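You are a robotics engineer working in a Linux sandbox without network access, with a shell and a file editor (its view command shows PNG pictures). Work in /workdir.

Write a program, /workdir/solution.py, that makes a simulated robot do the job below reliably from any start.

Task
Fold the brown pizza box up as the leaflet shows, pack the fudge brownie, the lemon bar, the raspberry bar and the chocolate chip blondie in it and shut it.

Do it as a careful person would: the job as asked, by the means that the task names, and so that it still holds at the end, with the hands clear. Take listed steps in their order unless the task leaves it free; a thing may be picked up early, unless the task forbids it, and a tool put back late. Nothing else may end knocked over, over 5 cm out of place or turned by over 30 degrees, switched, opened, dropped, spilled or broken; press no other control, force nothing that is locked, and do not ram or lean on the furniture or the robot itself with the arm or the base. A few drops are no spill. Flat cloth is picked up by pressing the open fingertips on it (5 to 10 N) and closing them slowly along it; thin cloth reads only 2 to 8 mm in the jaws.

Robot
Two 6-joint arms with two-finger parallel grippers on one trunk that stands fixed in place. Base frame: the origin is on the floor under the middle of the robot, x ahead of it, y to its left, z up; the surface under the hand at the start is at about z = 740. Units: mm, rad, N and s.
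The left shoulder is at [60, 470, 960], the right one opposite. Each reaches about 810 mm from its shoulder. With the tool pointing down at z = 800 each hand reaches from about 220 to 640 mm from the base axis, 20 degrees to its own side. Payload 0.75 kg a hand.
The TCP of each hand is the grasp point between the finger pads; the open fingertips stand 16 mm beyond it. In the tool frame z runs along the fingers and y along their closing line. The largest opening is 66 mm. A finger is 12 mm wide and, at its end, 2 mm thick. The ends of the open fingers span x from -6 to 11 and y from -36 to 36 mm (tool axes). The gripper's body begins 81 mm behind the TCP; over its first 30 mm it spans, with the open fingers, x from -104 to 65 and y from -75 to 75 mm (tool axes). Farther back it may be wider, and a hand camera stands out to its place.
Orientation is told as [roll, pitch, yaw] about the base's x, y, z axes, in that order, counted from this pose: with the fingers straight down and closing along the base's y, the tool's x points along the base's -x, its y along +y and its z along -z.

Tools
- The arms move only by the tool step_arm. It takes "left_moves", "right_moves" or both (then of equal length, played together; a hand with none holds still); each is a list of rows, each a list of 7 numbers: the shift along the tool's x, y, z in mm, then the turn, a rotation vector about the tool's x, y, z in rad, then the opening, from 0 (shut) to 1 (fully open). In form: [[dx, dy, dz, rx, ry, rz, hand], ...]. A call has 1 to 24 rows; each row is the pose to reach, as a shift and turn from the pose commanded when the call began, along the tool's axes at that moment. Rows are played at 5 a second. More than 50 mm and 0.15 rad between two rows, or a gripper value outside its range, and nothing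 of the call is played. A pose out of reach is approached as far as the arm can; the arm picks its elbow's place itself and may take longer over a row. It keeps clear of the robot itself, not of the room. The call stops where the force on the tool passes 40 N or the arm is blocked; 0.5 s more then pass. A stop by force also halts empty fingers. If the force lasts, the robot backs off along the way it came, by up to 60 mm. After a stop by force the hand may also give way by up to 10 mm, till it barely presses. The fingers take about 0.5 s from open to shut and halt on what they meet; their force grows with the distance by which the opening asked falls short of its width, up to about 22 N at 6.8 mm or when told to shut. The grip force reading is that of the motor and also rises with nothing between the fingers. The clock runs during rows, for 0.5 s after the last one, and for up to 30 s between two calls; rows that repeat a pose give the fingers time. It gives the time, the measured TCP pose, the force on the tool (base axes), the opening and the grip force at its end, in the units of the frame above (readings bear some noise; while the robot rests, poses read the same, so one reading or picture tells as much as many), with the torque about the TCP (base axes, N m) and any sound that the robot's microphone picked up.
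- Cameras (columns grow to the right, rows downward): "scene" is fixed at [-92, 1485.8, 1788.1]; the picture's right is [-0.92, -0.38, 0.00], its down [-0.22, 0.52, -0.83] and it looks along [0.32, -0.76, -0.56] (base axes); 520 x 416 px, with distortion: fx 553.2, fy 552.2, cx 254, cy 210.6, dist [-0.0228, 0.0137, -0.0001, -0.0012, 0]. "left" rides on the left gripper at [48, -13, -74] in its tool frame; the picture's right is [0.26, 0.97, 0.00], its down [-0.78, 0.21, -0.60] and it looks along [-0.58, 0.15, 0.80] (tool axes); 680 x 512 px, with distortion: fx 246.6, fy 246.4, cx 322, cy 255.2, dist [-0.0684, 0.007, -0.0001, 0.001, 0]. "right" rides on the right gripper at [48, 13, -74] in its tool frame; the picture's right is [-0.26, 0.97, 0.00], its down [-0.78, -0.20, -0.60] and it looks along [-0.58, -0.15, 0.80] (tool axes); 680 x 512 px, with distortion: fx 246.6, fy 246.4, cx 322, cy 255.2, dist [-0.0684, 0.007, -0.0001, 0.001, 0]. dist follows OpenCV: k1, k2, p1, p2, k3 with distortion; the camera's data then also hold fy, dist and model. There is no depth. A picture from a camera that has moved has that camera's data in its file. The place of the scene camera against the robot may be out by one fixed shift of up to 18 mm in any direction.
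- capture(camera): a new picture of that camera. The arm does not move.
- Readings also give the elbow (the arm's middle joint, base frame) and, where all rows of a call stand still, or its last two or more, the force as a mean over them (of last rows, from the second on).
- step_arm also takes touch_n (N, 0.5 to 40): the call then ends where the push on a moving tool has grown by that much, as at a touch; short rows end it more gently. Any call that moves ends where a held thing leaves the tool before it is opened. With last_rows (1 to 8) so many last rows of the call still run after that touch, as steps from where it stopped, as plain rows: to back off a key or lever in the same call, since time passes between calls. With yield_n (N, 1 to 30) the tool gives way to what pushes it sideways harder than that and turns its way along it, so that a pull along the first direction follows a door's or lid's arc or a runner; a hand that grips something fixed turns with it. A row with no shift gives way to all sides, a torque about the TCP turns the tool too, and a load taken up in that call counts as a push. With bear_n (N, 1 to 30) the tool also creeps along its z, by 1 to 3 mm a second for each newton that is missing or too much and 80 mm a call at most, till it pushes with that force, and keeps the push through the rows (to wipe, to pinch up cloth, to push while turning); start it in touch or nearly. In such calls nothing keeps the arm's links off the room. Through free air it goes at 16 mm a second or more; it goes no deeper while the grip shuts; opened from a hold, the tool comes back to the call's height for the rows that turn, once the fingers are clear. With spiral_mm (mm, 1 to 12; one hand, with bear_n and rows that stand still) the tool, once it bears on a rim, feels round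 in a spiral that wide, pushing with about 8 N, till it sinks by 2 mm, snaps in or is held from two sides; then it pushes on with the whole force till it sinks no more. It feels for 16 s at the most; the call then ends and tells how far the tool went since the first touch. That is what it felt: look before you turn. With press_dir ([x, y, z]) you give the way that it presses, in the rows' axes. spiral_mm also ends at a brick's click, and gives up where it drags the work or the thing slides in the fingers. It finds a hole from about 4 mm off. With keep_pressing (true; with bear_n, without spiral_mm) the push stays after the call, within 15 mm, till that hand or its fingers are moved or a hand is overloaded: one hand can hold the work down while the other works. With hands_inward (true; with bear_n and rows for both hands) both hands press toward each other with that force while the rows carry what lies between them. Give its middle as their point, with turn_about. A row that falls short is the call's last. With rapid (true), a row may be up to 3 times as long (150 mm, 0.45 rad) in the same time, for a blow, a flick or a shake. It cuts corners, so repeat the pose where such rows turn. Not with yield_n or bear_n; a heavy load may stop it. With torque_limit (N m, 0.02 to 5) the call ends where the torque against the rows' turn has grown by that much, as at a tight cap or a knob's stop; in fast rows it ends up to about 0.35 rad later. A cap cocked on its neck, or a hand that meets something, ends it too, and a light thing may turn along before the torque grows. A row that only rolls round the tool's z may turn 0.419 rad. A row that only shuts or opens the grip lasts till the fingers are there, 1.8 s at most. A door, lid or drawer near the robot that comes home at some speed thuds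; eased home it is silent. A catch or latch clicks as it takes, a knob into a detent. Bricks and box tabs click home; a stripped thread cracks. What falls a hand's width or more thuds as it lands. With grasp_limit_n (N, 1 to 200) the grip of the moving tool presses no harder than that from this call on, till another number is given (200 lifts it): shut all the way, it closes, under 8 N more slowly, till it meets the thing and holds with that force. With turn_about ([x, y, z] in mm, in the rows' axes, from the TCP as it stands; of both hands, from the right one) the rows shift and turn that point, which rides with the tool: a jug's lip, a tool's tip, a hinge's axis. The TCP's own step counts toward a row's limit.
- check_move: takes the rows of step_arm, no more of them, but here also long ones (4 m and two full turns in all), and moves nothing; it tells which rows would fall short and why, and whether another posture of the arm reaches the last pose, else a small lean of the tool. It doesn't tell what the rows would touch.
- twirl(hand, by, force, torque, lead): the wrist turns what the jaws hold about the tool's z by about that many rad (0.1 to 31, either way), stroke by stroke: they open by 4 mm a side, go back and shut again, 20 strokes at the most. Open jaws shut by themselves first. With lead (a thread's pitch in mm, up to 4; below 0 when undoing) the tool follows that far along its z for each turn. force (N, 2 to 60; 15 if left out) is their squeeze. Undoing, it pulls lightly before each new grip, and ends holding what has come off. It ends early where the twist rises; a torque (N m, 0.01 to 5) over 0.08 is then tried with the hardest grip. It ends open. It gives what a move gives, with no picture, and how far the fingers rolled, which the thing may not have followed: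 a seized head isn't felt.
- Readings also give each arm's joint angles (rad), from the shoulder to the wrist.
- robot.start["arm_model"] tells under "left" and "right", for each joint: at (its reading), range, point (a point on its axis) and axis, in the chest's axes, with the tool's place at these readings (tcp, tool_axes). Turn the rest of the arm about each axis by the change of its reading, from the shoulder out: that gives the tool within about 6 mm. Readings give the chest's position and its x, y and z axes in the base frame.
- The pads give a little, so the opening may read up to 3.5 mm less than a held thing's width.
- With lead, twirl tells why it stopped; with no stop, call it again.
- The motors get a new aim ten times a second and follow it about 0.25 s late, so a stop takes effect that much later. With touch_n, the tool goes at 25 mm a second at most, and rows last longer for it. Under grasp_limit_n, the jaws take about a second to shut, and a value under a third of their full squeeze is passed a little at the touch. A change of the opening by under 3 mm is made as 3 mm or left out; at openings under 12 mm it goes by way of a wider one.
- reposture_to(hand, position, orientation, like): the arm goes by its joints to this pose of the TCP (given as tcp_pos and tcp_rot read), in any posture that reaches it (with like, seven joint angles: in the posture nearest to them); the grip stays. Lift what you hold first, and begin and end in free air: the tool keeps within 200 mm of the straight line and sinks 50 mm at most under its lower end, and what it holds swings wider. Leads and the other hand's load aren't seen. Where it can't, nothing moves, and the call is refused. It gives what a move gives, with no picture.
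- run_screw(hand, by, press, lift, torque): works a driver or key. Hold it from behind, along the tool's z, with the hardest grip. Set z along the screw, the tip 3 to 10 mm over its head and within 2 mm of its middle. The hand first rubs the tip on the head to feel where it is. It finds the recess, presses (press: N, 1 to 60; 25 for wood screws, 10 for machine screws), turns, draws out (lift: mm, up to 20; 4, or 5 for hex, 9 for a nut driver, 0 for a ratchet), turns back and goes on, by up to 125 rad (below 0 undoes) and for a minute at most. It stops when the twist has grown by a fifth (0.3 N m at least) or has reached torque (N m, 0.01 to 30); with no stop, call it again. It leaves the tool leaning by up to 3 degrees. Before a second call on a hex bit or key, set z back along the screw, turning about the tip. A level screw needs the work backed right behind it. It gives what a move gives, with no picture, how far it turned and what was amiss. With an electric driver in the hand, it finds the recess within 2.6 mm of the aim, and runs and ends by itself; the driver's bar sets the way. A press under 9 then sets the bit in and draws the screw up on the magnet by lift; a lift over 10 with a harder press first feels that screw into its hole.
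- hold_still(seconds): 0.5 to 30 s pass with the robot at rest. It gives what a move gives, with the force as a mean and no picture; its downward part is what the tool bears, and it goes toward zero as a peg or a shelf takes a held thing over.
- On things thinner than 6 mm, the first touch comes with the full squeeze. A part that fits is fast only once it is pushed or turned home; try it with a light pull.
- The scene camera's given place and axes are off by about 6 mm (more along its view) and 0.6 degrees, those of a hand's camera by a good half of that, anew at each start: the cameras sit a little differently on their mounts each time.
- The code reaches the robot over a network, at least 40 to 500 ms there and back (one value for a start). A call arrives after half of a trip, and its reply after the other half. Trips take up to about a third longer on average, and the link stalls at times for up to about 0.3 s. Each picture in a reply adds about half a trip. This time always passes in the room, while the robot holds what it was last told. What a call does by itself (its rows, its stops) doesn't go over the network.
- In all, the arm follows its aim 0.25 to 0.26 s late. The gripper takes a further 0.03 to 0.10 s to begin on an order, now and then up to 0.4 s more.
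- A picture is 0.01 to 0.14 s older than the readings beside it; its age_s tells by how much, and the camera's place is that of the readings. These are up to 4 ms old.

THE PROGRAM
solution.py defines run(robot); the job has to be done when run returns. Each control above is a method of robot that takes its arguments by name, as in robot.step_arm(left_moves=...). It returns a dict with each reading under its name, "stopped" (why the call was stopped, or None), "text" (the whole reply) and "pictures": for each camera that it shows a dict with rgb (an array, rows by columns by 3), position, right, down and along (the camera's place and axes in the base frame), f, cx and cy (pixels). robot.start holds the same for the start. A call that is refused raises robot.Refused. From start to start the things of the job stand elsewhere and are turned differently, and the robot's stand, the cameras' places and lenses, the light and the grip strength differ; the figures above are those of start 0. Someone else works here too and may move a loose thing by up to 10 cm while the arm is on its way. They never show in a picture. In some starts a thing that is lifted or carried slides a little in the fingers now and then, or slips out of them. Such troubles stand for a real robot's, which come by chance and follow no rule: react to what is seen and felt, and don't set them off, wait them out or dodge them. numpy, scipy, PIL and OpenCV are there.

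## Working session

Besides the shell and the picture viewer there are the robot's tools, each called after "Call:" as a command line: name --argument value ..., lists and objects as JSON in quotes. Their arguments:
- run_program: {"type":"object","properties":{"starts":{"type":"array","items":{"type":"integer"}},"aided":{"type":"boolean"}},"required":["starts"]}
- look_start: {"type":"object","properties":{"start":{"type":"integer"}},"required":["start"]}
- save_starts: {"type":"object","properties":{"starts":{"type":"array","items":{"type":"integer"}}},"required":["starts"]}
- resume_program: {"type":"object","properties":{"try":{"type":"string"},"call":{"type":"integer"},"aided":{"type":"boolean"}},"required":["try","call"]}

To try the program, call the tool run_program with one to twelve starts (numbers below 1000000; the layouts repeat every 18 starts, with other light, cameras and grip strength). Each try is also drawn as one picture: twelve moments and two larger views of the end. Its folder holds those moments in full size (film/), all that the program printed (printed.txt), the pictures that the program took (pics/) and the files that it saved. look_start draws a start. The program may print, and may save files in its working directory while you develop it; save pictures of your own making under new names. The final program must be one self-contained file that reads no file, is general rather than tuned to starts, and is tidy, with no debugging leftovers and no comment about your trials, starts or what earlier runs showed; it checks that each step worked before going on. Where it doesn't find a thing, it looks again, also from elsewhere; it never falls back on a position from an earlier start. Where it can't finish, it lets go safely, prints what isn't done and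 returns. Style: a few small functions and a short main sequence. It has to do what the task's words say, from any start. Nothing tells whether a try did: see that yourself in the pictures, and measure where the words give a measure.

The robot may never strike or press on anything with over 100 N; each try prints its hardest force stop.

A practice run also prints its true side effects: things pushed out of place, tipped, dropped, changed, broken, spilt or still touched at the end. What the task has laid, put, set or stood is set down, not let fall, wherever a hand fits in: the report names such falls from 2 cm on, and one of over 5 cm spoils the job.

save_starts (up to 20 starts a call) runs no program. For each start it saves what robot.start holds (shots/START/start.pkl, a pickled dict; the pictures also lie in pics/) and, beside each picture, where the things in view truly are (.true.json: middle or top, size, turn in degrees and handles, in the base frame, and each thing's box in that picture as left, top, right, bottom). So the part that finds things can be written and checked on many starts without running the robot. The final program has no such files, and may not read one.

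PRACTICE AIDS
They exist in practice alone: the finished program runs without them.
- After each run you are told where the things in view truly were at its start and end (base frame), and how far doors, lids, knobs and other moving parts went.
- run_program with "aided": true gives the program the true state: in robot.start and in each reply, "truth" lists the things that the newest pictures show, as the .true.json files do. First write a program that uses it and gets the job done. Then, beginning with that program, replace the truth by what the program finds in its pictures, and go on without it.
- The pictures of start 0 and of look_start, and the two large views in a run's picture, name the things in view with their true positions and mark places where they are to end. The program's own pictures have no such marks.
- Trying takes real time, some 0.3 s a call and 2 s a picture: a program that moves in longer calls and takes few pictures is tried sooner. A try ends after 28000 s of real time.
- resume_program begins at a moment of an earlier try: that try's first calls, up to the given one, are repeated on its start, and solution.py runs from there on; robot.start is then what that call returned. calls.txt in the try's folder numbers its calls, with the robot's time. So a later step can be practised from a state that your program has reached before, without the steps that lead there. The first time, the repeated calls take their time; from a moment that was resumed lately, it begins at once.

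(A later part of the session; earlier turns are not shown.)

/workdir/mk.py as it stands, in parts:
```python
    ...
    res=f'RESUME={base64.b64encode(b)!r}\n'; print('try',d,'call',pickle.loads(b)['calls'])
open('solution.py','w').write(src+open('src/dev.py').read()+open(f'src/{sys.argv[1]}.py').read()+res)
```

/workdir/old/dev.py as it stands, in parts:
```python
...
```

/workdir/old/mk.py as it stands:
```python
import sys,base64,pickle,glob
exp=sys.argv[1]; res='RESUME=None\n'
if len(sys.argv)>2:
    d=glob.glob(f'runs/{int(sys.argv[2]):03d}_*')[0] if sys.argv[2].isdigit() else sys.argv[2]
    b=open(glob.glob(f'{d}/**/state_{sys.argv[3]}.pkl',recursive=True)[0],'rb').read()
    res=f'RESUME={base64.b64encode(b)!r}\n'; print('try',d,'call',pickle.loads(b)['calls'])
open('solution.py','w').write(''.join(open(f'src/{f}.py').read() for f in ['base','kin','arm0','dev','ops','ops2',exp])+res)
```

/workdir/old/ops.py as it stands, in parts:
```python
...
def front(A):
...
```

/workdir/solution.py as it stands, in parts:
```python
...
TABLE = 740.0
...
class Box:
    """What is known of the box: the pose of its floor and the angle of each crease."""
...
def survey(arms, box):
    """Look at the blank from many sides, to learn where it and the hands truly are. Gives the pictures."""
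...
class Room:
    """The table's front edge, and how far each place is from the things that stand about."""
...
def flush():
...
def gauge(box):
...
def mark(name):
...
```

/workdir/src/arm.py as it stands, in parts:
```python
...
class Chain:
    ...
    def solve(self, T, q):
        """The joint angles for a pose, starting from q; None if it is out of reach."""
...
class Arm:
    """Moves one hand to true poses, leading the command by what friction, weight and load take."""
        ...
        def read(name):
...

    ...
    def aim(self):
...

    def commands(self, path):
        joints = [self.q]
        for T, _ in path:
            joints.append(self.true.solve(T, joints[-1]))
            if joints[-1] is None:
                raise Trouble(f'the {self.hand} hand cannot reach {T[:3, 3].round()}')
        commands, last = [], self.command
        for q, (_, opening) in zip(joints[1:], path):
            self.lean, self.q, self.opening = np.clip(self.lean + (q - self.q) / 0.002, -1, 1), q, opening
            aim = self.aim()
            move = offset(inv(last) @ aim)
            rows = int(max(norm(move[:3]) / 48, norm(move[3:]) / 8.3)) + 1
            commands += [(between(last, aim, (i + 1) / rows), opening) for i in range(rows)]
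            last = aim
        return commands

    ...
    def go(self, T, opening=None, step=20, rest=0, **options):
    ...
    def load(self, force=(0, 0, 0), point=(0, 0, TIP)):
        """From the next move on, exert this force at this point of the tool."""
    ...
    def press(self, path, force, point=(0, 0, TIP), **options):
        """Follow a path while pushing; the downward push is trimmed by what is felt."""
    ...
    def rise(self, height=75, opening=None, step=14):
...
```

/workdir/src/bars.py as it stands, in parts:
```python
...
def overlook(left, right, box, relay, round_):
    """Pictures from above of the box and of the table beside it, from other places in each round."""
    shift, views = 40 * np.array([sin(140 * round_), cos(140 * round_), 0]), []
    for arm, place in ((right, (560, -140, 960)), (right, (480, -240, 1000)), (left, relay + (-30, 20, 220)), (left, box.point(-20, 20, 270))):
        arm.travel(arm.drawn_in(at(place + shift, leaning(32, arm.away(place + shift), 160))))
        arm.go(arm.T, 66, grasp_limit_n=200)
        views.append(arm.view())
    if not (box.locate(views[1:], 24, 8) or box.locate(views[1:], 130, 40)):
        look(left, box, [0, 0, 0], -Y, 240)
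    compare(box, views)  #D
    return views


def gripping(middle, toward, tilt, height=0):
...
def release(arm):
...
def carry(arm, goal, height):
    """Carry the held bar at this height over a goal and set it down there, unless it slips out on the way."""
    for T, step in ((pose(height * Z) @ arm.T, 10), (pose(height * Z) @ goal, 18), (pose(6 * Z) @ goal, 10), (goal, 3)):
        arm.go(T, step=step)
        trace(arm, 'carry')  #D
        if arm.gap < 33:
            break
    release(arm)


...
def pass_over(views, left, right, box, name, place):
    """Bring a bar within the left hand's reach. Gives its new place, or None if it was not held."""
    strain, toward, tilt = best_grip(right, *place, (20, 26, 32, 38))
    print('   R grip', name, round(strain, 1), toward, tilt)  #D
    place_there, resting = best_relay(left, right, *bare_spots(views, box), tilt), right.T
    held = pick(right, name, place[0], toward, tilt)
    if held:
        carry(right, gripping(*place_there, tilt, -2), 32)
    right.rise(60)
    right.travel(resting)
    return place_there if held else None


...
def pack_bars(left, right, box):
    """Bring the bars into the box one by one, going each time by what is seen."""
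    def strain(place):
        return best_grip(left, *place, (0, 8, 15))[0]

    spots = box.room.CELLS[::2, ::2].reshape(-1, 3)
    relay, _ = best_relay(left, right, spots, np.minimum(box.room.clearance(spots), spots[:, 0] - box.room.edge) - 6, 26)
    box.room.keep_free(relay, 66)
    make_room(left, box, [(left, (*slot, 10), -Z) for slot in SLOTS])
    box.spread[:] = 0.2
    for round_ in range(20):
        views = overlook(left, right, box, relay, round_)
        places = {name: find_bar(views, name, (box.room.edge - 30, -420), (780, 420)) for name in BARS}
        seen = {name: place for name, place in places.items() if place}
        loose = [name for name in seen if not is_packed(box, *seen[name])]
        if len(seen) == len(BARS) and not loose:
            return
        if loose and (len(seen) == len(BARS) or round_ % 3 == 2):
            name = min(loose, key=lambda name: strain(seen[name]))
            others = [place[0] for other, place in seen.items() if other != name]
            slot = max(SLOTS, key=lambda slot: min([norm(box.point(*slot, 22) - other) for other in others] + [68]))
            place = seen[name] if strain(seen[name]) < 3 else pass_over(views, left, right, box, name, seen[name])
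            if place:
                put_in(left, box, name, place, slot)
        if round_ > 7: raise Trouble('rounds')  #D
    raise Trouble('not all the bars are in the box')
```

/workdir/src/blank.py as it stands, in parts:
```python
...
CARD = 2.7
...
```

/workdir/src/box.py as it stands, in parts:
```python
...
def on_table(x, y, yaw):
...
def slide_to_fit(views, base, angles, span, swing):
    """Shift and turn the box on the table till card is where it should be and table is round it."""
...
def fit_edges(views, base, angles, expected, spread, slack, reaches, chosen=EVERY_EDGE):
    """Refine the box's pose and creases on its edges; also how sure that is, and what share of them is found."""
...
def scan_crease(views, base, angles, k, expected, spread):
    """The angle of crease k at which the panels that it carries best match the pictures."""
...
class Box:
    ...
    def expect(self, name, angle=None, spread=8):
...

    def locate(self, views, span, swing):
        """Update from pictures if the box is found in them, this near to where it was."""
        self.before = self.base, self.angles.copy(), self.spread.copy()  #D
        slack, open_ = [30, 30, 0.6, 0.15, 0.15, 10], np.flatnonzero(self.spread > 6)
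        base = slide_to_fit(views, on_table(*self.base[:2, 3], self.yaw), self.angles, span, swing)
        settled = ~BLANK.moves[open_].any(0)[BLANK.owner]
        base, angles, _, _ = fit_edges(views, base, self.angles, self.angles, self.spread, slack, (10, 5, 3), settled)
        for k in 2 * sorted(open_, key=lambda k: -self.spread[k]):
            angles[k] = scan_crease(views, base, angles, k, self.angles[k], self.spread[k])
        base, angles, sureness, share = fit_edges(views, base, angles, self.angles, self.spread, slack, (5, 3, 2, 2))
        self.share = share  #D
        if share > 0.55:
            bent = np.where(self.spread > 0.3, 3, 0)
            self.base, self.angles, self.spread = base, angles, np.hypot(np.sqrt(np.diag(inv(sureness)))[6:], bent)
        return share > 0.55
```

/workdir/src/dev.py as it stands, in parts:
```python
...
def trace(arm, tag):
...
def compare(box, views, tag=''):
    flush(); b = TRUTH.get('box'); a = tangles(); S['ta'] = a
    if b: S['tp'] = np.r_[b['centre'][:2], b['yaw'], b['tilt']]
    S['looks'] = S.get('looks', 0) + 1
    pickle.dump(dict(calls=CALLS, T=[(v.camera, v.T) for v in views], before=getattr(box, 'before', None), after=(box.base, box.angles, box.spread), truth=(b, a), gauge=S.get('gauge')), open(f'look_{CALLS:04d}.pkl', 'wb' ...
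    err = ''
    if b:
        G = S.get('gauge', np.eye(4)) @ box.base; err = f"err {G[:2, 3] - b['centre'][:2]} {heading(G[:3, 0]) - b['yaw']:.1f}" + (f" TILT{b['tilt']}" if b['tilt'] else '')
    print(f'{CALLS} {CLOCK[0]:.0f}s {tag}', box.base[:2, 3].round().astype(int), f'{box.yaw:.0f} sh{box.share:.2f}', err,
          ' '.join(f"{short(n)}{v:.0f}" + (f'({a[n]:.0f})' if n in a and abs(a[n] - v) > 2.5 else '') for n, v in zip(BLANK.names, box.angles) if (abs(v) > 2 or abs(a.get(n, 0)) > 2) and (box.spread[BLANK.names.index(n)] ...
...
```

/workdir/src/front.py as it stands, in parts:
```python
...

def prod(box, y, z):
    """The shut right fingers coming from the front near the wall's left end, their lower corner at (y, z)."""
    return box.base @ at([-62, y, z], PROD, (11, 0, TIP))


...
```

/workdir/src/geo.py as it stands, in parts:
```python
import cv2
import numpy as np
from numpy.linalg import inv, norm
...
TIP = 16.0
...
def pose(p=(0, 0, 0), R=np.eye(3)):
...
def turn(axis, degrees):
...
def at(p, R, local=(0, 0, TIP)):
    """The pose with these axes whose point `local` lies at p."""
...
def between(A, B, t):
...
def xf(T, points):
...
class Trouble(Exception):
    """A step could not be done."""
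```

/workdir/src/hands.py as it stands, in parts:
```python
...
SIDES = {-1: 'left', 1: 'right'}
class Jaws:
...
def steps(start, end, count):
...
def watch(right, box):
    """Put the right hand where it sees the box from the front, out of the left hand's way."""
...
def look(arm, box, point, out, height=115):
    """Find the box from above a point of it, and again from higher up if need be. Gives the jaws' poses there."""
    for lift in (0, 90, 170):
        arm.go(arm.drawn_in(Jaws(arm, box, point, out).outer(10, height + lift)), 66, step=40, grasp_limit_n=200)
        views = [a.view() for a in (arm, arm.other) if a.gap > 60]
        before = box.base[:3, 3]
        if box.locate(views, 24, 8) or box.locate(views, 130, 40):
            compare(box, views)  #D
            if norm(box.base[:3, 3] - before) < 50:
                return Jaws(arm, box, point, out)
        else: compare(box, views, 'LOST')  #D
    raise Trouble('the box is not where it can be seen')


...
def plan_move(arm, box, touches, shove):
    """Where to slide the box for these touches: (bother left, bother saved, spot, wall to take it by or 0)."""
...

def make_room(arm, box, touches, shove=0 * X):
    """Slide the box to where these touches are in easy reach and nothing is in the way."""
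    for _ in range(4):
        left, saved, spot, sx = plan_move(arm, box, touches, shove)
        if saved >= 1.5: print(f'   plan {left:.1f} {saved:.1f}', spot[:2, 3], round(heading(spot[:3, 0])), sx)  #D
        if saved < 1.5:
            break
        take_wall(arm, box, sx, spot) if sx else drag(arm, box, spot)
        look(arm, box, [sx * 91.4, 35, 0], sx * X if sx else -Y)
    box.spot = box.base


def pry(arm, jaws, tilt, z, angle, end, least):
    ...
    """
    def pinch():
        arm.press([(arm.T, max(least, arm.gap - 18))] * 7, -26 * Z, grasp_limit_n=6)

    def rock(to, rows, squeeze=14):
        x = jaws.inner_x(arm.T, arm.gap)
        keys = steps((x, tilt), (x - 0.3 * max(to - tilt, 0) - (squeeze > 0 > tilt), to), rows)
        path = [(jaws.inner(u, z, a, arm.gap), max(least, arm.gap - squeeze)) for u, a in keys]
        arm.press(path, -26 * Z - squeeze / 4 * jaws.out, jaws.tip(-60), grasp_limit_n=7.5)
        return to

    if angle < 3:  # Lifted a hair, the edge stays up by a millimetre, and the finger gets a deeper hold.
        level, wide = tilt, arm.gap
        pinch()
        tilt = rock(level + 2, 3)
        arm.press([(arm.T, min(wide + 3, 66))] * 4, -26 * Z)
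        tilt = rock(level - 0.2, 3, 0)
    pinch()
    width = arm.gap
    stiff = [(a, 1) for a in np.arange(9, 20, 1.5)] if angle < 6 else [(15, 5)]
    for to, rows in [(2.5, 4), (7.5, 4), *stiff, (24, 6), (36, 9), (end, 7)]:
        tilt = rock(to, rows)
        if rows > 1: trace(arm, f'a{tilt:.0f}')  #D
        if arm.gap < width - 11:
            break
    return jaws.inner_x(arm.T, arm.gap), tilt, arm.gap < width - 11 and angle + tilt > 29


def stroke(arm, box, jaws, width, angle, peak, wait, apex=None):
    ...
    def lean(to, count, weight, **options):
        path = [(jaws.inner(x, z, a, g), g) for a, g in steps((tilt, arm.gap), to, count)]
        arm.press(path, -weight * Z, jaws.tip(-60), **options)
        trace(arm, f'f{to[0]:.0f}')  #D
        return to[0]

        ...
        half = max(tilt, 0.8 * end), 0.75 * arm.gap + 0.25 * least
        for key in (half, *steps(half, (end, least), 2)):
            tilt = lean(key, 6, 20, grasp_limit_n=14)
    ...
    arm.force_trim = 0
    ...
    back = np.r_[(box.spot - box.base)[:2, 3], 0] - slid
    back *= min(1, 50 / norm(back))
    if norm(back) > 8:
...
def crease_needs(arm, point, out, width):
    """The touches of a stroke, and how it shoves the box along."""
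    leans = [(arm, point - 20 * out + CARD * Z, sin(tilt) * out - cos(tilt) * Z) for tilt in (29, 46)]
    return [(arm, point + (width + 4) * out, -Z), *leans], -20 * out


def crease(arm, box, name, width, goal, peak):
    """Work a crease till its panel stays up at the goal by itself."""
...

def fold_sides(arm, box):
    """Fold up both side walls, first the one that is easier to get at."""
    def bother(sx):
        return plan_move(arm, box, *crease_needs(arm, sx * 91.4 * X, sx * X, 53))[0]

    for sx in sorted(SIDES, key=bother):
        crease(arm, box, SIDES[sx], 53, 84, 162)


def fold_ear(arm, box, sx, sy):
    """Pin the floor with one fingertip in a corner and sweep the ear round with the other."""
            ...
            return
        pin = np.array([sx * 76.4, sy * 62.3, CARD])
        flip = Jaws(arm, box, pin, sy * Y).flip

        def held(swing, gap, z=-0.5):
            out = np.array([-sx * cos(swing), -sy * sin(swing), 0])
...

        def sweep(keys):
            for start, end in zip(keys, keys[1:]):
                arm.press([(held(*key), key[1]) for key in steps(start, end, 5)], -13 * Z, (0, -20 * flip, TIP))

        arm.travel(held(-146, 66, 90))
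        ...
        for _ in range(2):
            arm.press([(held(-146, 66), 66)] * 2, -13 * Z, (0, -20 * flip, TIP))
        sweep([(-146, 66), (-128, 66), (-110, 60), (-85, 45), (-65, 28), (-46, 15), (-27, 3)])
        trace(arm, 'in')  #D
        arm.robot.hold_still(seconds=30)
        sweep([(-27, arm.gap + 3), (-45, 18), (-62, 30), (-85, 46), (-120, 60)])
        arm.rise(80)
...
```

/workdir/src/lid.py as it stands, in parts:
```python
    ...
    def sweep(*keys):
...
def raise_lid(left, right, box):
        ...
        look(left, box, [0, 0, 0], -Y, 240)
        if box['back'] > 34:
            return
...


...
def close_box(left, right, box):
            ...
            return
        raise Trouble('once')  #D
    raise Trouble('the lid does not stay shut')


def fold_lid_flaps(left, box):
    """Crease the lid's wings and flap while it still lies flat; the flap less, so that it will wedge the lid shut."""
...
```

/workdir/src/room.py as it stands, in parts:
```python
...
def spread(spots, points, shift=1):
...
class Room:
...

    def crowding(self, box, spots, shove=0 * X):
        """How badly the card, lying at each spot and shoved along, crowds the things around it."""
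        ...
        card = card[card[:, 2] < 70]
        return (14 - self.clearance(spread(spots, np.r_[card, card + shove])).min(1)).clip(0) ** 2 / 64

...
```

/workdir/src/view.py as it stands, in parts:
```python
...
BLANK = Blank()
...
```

```bash
cd /workdir; python - <<'E'
def sub(f,a,b):
    s=open(f).read(); assert a in s,(f,a); open(f,'w').write(s.replace(a,b))
f='src/hands.py'
sub(f,'''    def pinch():
        arm.press([(arm.T, max(least, arm.gap - 18))] * 7, -26 * Z, grasp_limit_n=6)

    def rock(to, rows, squeeze=14):
        x = jaws''','''    def pinch():
        arm.press([(arm.T, max(least, arm.gap - 18))] * 5, -26 * Z, grasp_limit_n=6)
        for _ in range(2):
            rock(tilt + 0.35, 4)

    def rock(to, rows, squeeze=14):
        nonlocal tilt
        x = jaws''')
sub(f,'''grasp_limit_n=7.5)
        return to
''','''grasp_limit_n=7.5)
        tilt = to
''')
sub(f,"        tilt = rock(level + 2, 3)\n","        rock(level + 2.3, 3)\n")
sub(f,"        tilt = rock(level - 0.2, 3, 0)\n","        rock(level - 0.2, 3, 0)\n")
sub(f,"        tilt = rock(to, rows)\n        if rows > 1: trace(arm, f'a{tilt:.0f}')  #D","        rock(to, rows)\n        if to in (7.5, 24, end) or arm.gap < width - 11: trace(arm, f'a{tilt:.0f}')  #D")
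sub(f,"        trace(arm, f'f{to[0]:.0f}')  #D","        if to[0] == end: trace(arm, f'f{to[0]:.0f}')  #D")
sub(f,"def make_room(arm, box, touches, shove=0 * X):","def make_room(arm, box, touches, shove=pose()):")
sub(f,"*leans], -20 * out","*leans], pose(-20 * out)")
sub(f,'''    for _ in range(4):
        make_room(arm, box, [(arm, (sx * 76, sy * 62, CARD), -Z), (arm, (sx * 110, sy * 120, CARD), -Z)])
''','''    pin = np.array([sx * 76.4, sy * 62.3, CARD])
    for _ in range(4):
        make_room(arm, box, [(arm, pin, -Z), (arm, (sx * 110, sy * 120, CARD), -Z)], at(pin, turn(Z, 7 * sx * sy), pin))
''')
sub(f,"        pin = np.array([sx * 76.4, sy * 62.3, CARD])\n        flip","        flip")
sub(f,"for key in steps(start, end, 5)], -13 * Z, (0, -20 * flip, TIP))\n","for key in steps(start, end, 5)], -16 * Z, (0, -20 * flip, TIP))\n                if end[0] in (-85, -46, -120): trace(arm, f'e{-end[0]}')  #D\n")
sub(f,"* 2, -13 * Z, (0, -20 * flip, TIP))","* 2, -16 * Z, (0, -20 * flip, TIP))")
sub(f,"(-46, 15), (-27, 3)])","(-46, 15), (-38, 6)])")
sub(f,"sweep([(-27, arm.gap + 3), (-45, 18),","sweep([(-38, arm.gap + 3), (-48, 20),")
sub(f,'''        if box.locate(views, 24, 8) or box.locate(views, 130, 40):''','''        if box.locate(views):''')
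f='src/room.py'
sub(f,"def crowding(self, box, spots, shove=0 * X):","def crowding(self, box, spots, shove=pose()):")
sub(f,"np.r_[card, card + shove]","np.r_[card, xf(shove, card)]")
f='src/box.py'
s=open(f).read(); i=s.index("    def locate(self")
s=s[:i]+'''    def fit(self, views, span, swing, spread):
        """The box as pictures show it this near to where it was: (share of its edges found, pose, angles, their spread)."""
        slack, open_ = [30, 30, 0.6, 0.15, 0.15, 10], np.flatnonzero(spread > 6)
        base = slide_to_fit(views, on_table(*self.base[:2, 3], self.yaw), self.angles, span, swing)
        settled = ~BLANK.moves[open_].any(0)[BLANK.owner]
        base, angles, _, _ = fit_edges(views, base, self.angles, self.angles, spread, slack, (10, 5, 3), settled)
        for k in 2 * sorted(open_, key=lambda k: -spread[k]):
            angles[k] = scan_crease(views, base, angles, k, self.angles[k], spread[k])
        base, angles, sureness, share = fit_edges(views, base, angles, self.angles, spread, slack, (5, 3, 2, 2))
        return share, base, angles, np.hypot(np.sqrt(np.diag(inv(sureness)))[6:], np.where(spread > 0.3, 3, 0))

    def locate(self, views):
        """Update from pictures, if the box is found in them. Where they fit badly, more may have changed."""
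        self.before = self.base, self.angles.copy(), self.spread.copy()  #D
        doubt = np.where(self.angles > 20, np.maximum(self.spread, 16), self.spread)
        best = self.fit(views, 24, 8, self.spread)
        self.share = best[0]; self.alt = ''  #D
        for wider in ((130, 40, self.spread), (24, 8, doubt)):
            if best[0] < 0.7:
                best = max(best, self.fit(views, *wider), key=lambda fit: fit[0] + 0.08 * (fit is best))
                self.alt += f'>{best[0]:.2f}'  #D
        if best[0] > 0.55:
            _, self.base, self.angles, self.spread = best
        return best[0] > 0.55


'''
open(f,'w').write(s)
sub('src/dev.py',"sh{box.share:.2f}'","sh{box.share:.2f}{box.alt}'")
f='src/bars.py'
sub(f,"(right, (560, -140, 960)), (right, (480, -240, 1000))","(right, (500, -140, 1000)), (right, (440, -330, 1000))")
sub(f,"    if not (box.locate(views[1:], 24, 8) or box.locate(views[1:], 130, 40)):\n        look(left, box, [0, 0, 0], -Y, 240)\n    compare(box, views)  #D","    if not box.locate(views[2:]):\n        look(left, box, [0, 0, 0], -Y, 240)\n    else: compare(box, views)  #D")
sub(f,"gripping(*place_there, tilt, -2), 32)","gripping(*place_there, tilt, 0), 32)")
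sub(f,"if round_ > 7: raise","if round_ > 9: raise")
sub(f,"        trace(arm, 'carry')  #D\n","        if step == 3 or arm.gap < 33: trace(arm, 'carry')  #D\n")
sub('src/lid.py',"if box['back'] > 34:","if box['back'] > 29:")
E
grep -n "sh0" runs/103_start12/printed.txt | cut -c1-150 | tail -22; grep -h "== mark" runs/098_start12/printed.txt runs/10[23]_start12/printed.txt
```

```text
79:1387 2339s  [455 140] 9 sh0.81 err [3.1 0.1] 0.4 fr89 to89(79) in90(100) ba40(36) li14(17) fl56 le90 lfe90 lbe90(86) lw87 ri92(89) rfe90 rbe86 rw93
81:1400 2354s  [456 140] 9 sh0.86 err [ 3.4 -0. ] 0.6 fr89 to89(79) in90(100) ba39(36) li15 fl56 le90 lfe90 lbe89 lw88 ri91 rfe90 rbe88(84) rw91
83:1419 2386s  [455 140] 9 sh0.84 err [ 3.2 -0.1] 0.1 fr89 to89(79) in90(100) ba42(36) li16 fl56 le90 lfe90 lbe90(86) lw88 ri91 rfe90 rbe86 rw96(90)
87:1441 2423s  [456 140] 9 sh0.84 err [3.4 0.1] 0.2 fr89 to89(79) in90(100) ba40(36) li15 fl54(58) le89 lfe90 lbe88 lw88 ri91 rfe90 rbe86 rw94(90)
89:1454 2438s  [456 140] 9 sh0.84 err [ 3.5 -0.1] 0.5 fr89 to89(79) in90(100) ba40(36) li14(17) fl54(58) le89 lfe90 lbe89 lw89 ri91 rfe90 rbe87(84) rw
91:1467 2453s  [455 140] 10 sh0.77 err [ 2.8 -0. ] 0.9 fr89 to89(79) in90(100) ba52(36) li12(17) fl54(58) le90 lfe90 lbe89(86) lw96(89) ri91 rfe90 rbe
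93:1480 2469s  [456 140] 9 sh0.81 err [3.5 0.2] 0.6 fr89 to89(79) in90(100) ba48(36) li11(17) fl53(58) le90 lfe90 lbe89 lw99(89) ri91 rfe90 rbe88(84) 
95:1498 2497s  [456 140] 9 sh0.83 err [ 3.5 -0.1] 0.6 fr89 to89(79) in90(100) ba56(36) li13(17) fl53(58) le90 lfe90 lbe89 lw103(89) ri91 rfe90 rbe88(8
99:1520 2534s  [455 140] 9 sh0.86 err [ 2.7 -0.1] 0.6 fr89 to89(79) in90(100) ba59(36) li9(17) fl53(58) le90 lfe90 lbe90(86) lw105(89) ri91 rfe90 rbe8
101:1533 2550s  [456 140] 9 sh0.80 err [3.4 0.1] 0.6 fr89 to89(79) in90(100) ba59(36) li8(17) fl53(58) le90 lfe90 lbe89(86) lw109(89) ri91 rfe90 rbe89
103:1546 2564s  [455 140] 10 sh0.83 err [ 2.7 -0.1] 0.7 fr89 to89(79) in90(100) ba63(36) li3(17) fl53(58) le91 lfe90 lbe89(86) lw107(89) ri91 rfe90 rb
105:1559 2579s  [455 140] 9 sh0.77 err [3.  0.1] 0.6 fr89 to89(79) in90(100) ba62(36) li3(17) fl40(58) le90 lfe90 lbe88 lw112(89) ri91 rfe90 rbe88(84)
107:1577 2609s  [456 140] 9 sh0.79 err [ 3.3 -0.1] 0.6 fr89 to89(79) in90(100) ba63(36) li3(17) fl40(58) le90 lfe90 lbe89 lw106(89) ri91 rfe90 rbe88(8
109:1590 2624s  [455 140] 9 sh0.85 err [ 2.6 -0.1] 0.7 fr89 to89(79) in90(100) ba65(36) li1(17) fl40(58) le91 lfe90 lbe90(86) lw102(89) ri91 rfe90 rbe
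111:1603 2639s  [456 140] 9 sh0.81 err [3.3 0.1] 0.6 fr89 to89(79) in90(100) ba64(36) li-1(17) fl40(58) le90 lfe90 lbe89(86) lw110(89) ri91 rfe90 rbe8
113:1621 2668s  [455 140] 10 sh0.83 err [ 2.6 -0.3] 0.7 fr89 to89(79) in90(100) ba66(36) li-2(17) fl40(58) le91 lfe90 lbe89(86) lw109(89) ri91 rfe90 r
115:1634 2683s  [455 140] 9 sh0.79 err [ 3.  -0.1] 0.6 fr89 to89(79) in90(100) ba65(36) li0(17) fl39(58) le90 lfe90 lbe89 lw111(89) ri91 rfe90 rbe88(8
117:1647 2698s  [456 140] 9 sh0.78 err [ 3.3 -0. ] 0.6 fr89 to89(79) in90(100) ba63(36) li2(17) fl39(58) le90 lfe90 lbe89 lw109(89) ri91 rfe90 rbe88(8
119:1660 2712s  [455 140] 10 sh0.86 err [ 2.6 -0.2] 0.7 fr89 to89(79) in90(100) ba65(36) li1(17) fl39(58) le91 lfe90 lbe89(86) lw101(89) ri91 rfe90 rb
121:1673 2728s  [455 140] 9 sh0.81 err [3.2 0.3] 0.6 fr89 to89(79) in90(100) ba63(36) li-1(17) fl51(58) le91 lfe90 lbe89 lw109(89) ri91 rfe89 rbe89(84
123:1686 2743s  [455 140] 9 sh0.81 err [ 2.7 -0.2] 0.6 fr89 to89(79) in90(100) ba66(36) li-1(17) fl51(58) le91 lfe90 lbe89(86) lw102(89) ri91 rfe89 rb
125:1699 2758s  [455 140] 9 sh0.83 err [ 2.9 -0.2] 0.6 fr89 to89(79) in90(100) ba65(36) li-2(17) fl51(58) le90 lfe90 lbe87 lw107(89) ri91 rfe89 rbe88(
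== mark s 43 52s
== mark sides 263 391s
== mark ears 369 673s
== mark inner 531 1015s
== mark front 625 1168s
== mark square 649 1204s
== mark raised 673 1236s
== mark square 649 0s
== mark lock 709 1301s
== mark flaps 1282 2140s
== mark lid 1334 2255s
```

```bash
cd /workdir; cat > src/job.py <<'E'
# ---------------------------------------------------------------- the job
def find_box(left, right, box):
    box.room = Room(survey((left, right), box), box)
    gauge(box)  #D
    watch(right, box)


JOB = [('find the box', find_box), ('fold up the sides', fold_sides), ('turn in the ears', fold_ears),
       ('crease the front', crease_front), ('lock the front wall', lock_front),
       ('fold in the wings and the flap', fold_lid_flaps), ('raise the back wall', raise_lid),
       ('pack the bars', pack_bars), ('shut the lid', close_box)]


def stand_clear(left, right, box):
    """Let go, and take both hands up and away from the box."""
    for arm in (left, right):
        arm.q, arm.lean = arm.q_read, np.zeros(6)
        arm.command = arm.aim()
        with suppress(Trouble, arm.robot.Refused):
            arm.load()
            arm.go(arm.T, 66, rest=2, grasp_limit_n=200)
            arm.rise(max(TABLE + 280 - arm.T[2, 3], 0))
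    with suppress(Trouble, right.robot.Refused):
        watch(right, box)


def attempt(step, left, right, box):
    """Do a step, and start it afresh if it goes wrong. Tells whether it is done."""
    for _ in range(3):
        try:
            step(left, right, box)
            mark(step.__name__)  #D
            return True
        except (Trouble, left.robot.Refused) as trouble:
            flush()  #D
            print(f'Trouble: {trouble}.')
            stand_clear(left, right, box)
            if S.setdefault('troubles', []).append(1) or len(S['troubles']) >= PATIENCE: break  #D
    return False


def run(robot):
    left, right, box = Arm(robot, 'left'), Arm(robot, 'right'), Box()
    left.other, right.other = right, left
    for done, (_, step) in enumerate(JOB):
        if not attempt(step, left, right, box):
            print('Not done:', ', '.join(name for name, _ in JOB[done:]))
            return
    print('The box is folded, packed and shut.')
E
cat > src/head.py <<'E'
"""Fold a pizza box from its flat blank, pack four bars in it and shut it.

The hand cameras first look at the flat blank from many sides, which tells where it lies and how the
arms differ from their readings. From then on a model of the box, with an angle for each crease, is
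fitted to new pictures before and after each thing that is done to it.
"""
E
cat > src/e1.py <<'E'
PATIENCE = 2
def main():
    for name, step in JOB:
        if not attempt(step, L, R, box): return
E
python - <<'E'
def sub(f,a,b):
    s=open(f).read(); assert a in s,(f,a); open(f,'w').write(s.replace(a,b))
sub('src/geo.py','import cv2\n','from contextlib import suppress\n\nimport cv2\n')
f='src/hands.py'
sub(f,'''def fold_sides(arm, box):''','''def fold_sides(left, right, box):''')
sub(f,"return plan_move(arm, box, *crease_needs(arm, sx * 91.4 * X, sx * X, 53))[0]","return plan_move(left, box, *crease_needs(left, sx * 91.4 * X, sx * X, 53))[0]")
sub(f,"crease(arm, box, SIDES[sx], 53, 84, 162)","crease(left, box, SIDES[sx], 53, 84, 162)")
s=open(f).read().rstrip()+'''


def fold_ears(left, right, box):
    for sy in (-1, 1):
        for sx in SIDES:
            fold_ear(left, box, sx, sy)


'''
open(f,'w').write(s)
f='src/front.py'
sub(f,'''def prod(box''','''def crease_front(left, right, box):
    """Work the creases of the inner wall and of the front wall, so that they give when the wall is rolled."""
    crease(left, box, 'inner', 52.3, 70, 146)
    crease(left, box, 'front', 60, 46, 94)


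def prod(box''')
sub(f,"        raise Trouble('once')  #D\n","")
f='src/lid.py'
sub(f,"def fold_lid_flaps(left, box):","def fold_lid_flaps(left, right, box):")
f='src/bars.py'
sub(f,'''    for T, step in ((pose(height * Z) @ arm.T, 10), (pose(height * Z) @ goal, 18), (pose(6 * Z) @ goal, 10), (goal, 3)):
        arm.go(T, step=step)
''','''    if not arm.can_follow([pose(height * Z) @ between(arm.T, goal, t) for t in np.linspace(0, 1, 9)] + [goal]):
        release(arm)
        raise Trouble(f'the {arm.hand} hand cannot carry the bar that far')
    for T, step in ((pose(height * Z) @ arm.T, 10), (pose(height * Z) @ goal, 18), (pose(6 * Z) @ goal, 10), (goal, 3)):
        arm.go(T, step=step)
''')
f='src/arm.py'
sub(f,'''    def commands(self, path):
        joints = [self.q]
        for T, _ in path:
            joints.append(self.true.solve(T, joints[-1]))
            if joints[-1] is None:
                raise Trouble(f'the {self.hand} hand cannot reach {T[:3, 3].round()}')
        commands, last = [], self.command
        for q, (_, opening) in zip(joints[1:], path):
''','''    def joints_for(self, poses):
        """The joint angles for poses in a row; None if one is out of reach."""
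        joints = [self.q]
        for T in poses:
            joints.append(self.true.solve(T, joints[-1]))
            if joints[-1] is None:
                return None
        return joints[1:]

    def commands(self, path):
        joints, commands, last = self.joints_for([T for T, _ in path]), [], self.command
        if not joints:
            raise Trouble(f'the {self.hand} hand cannot reach {path[-1][0][:3, 3].round()}')
        for q, (_, opening) in zip(joints, path):
''')
sub('src/bars.py','arm.can_follow(','arm.joints_for(')
E
cat dry.py; python mk.py e1; python -c "import ast;ast.parse(open('solution.py').read())"; python -m pyflakes solution.py 2>&1 | head
```

```text
"""python dry.py : runs the built solution.py (with RESUME) against a kinematic mock; prints reach/wrist margins."""
import sys,numpy as np
G={'__name__':'sol'}; exec(open('solution.py').read(),G); globals().update({k:G[k] for k in ('pose','Rot','DOWN','inv','xf','Z','norm')})
class Mock:
    Refused=type('Refused',(Exception,),{}); start={}; t=0; worst={}
    def reply(s,text=''):
        r=dict(stopped=None,text=text,time_s=s.t)
        for a in (G['L'],G['R']):
            T=a.told.tool(a.q); h=a.hand
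            r.update({h+'_tcp_pos':T[:3,3],h+'_tcp_rot':Rot.from_matrix(T[:3,:3]@DOWN).as_euler('xyz'),h+'_joint angles':np.insert(a.q,2,0),h+'_contact_force':-a.force_asked,h+'_moment':np.zeros(3),h+'_finger_gap':a.opening or 41})
            if s.last.get(h) is None or norm(s.last[h]-a.q)>1e-4:
                s.last[h]=a.q.copy()
                if '-v' in sys.argv: print(f'  {h[0]} tip',xf(inv(G['box'].base)@a.T,(0,0,16)).round(),'wrist',xf(a.T,(0,0,-200)).round(),'q',np.degrees(a.q).round())
        return r
    last={}
    def step_arm(s,**k):
        rows=k.get('left_moves') or k.get('right_moves'); s.t+=len(rows)*0.2+0.7
        assert len(rows)<=24
        return s.reply('click' if 'click' in sys.argv and len(rows)==24 else '')
    def reposture_to(s,**k): s.t+=3; return s.reply()
    def hold_still(s,seconds): s.t+=seconds; return s.reply()
    def capture(s,camera): return {}
G['Arm'].view=lambda s:None
G['Box'].locate=lambda s,*a:True
G['compare']=lambda *a:None
G['trace']=lambda *a:None
G['mark']=lambda n:print('mark',n,Mock.t)
G['run'](Mock())
python3.13: No module named pyflakes
```

```bash
cd /workdir; cat > src/e2.py <<'E'
PATIENCE = 1
def main():
    for name in ('left front ear','right front ear','left back ear','right back ear'): box.expect(name,0)
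    try: fold_ears(L,R,box)
    except Trouble as t: print(t)
    for name in ('front', 'top', 'inner', 'left', 'right', 'left front ear', 'right front ear'): box.expect(name, 90, 0.2)
    for name, step in JOB[5:7]+JOB[8:]:
        print(name, attempt(step, L, R, box))
E
python mk.py e2 098_start12 square; timeout 500 python dry.py 2>&1 | tail -20
```

```text
try runs/098_start12 call 649
<string>:958: RuntimeWarning: divide by zero encountered in scalar divide
   plan 0.2 21.5 [410. 250.] -10 -1
   plan 0.3 15.4 [440. 250.] -15 -1
   plan 0.8 6.4 [390. 300.] -30 1
Trouble: the right wing crease does not stay folded.
fold in the wings and the flap False
   plan 1.2 560.6 [470. 170.] 0 1
mark raise_lid 0
raise the back wall True
mark ready 0
Trouble: once.
shut the lid False
```

```bash
cd /workdir; sed -i 's|back \*= min(1, 50 / norm(back))|back *= 50 / max(norm(back), 50)|' src/hands.py; python mk.py e1
```

```text
(no output)
```

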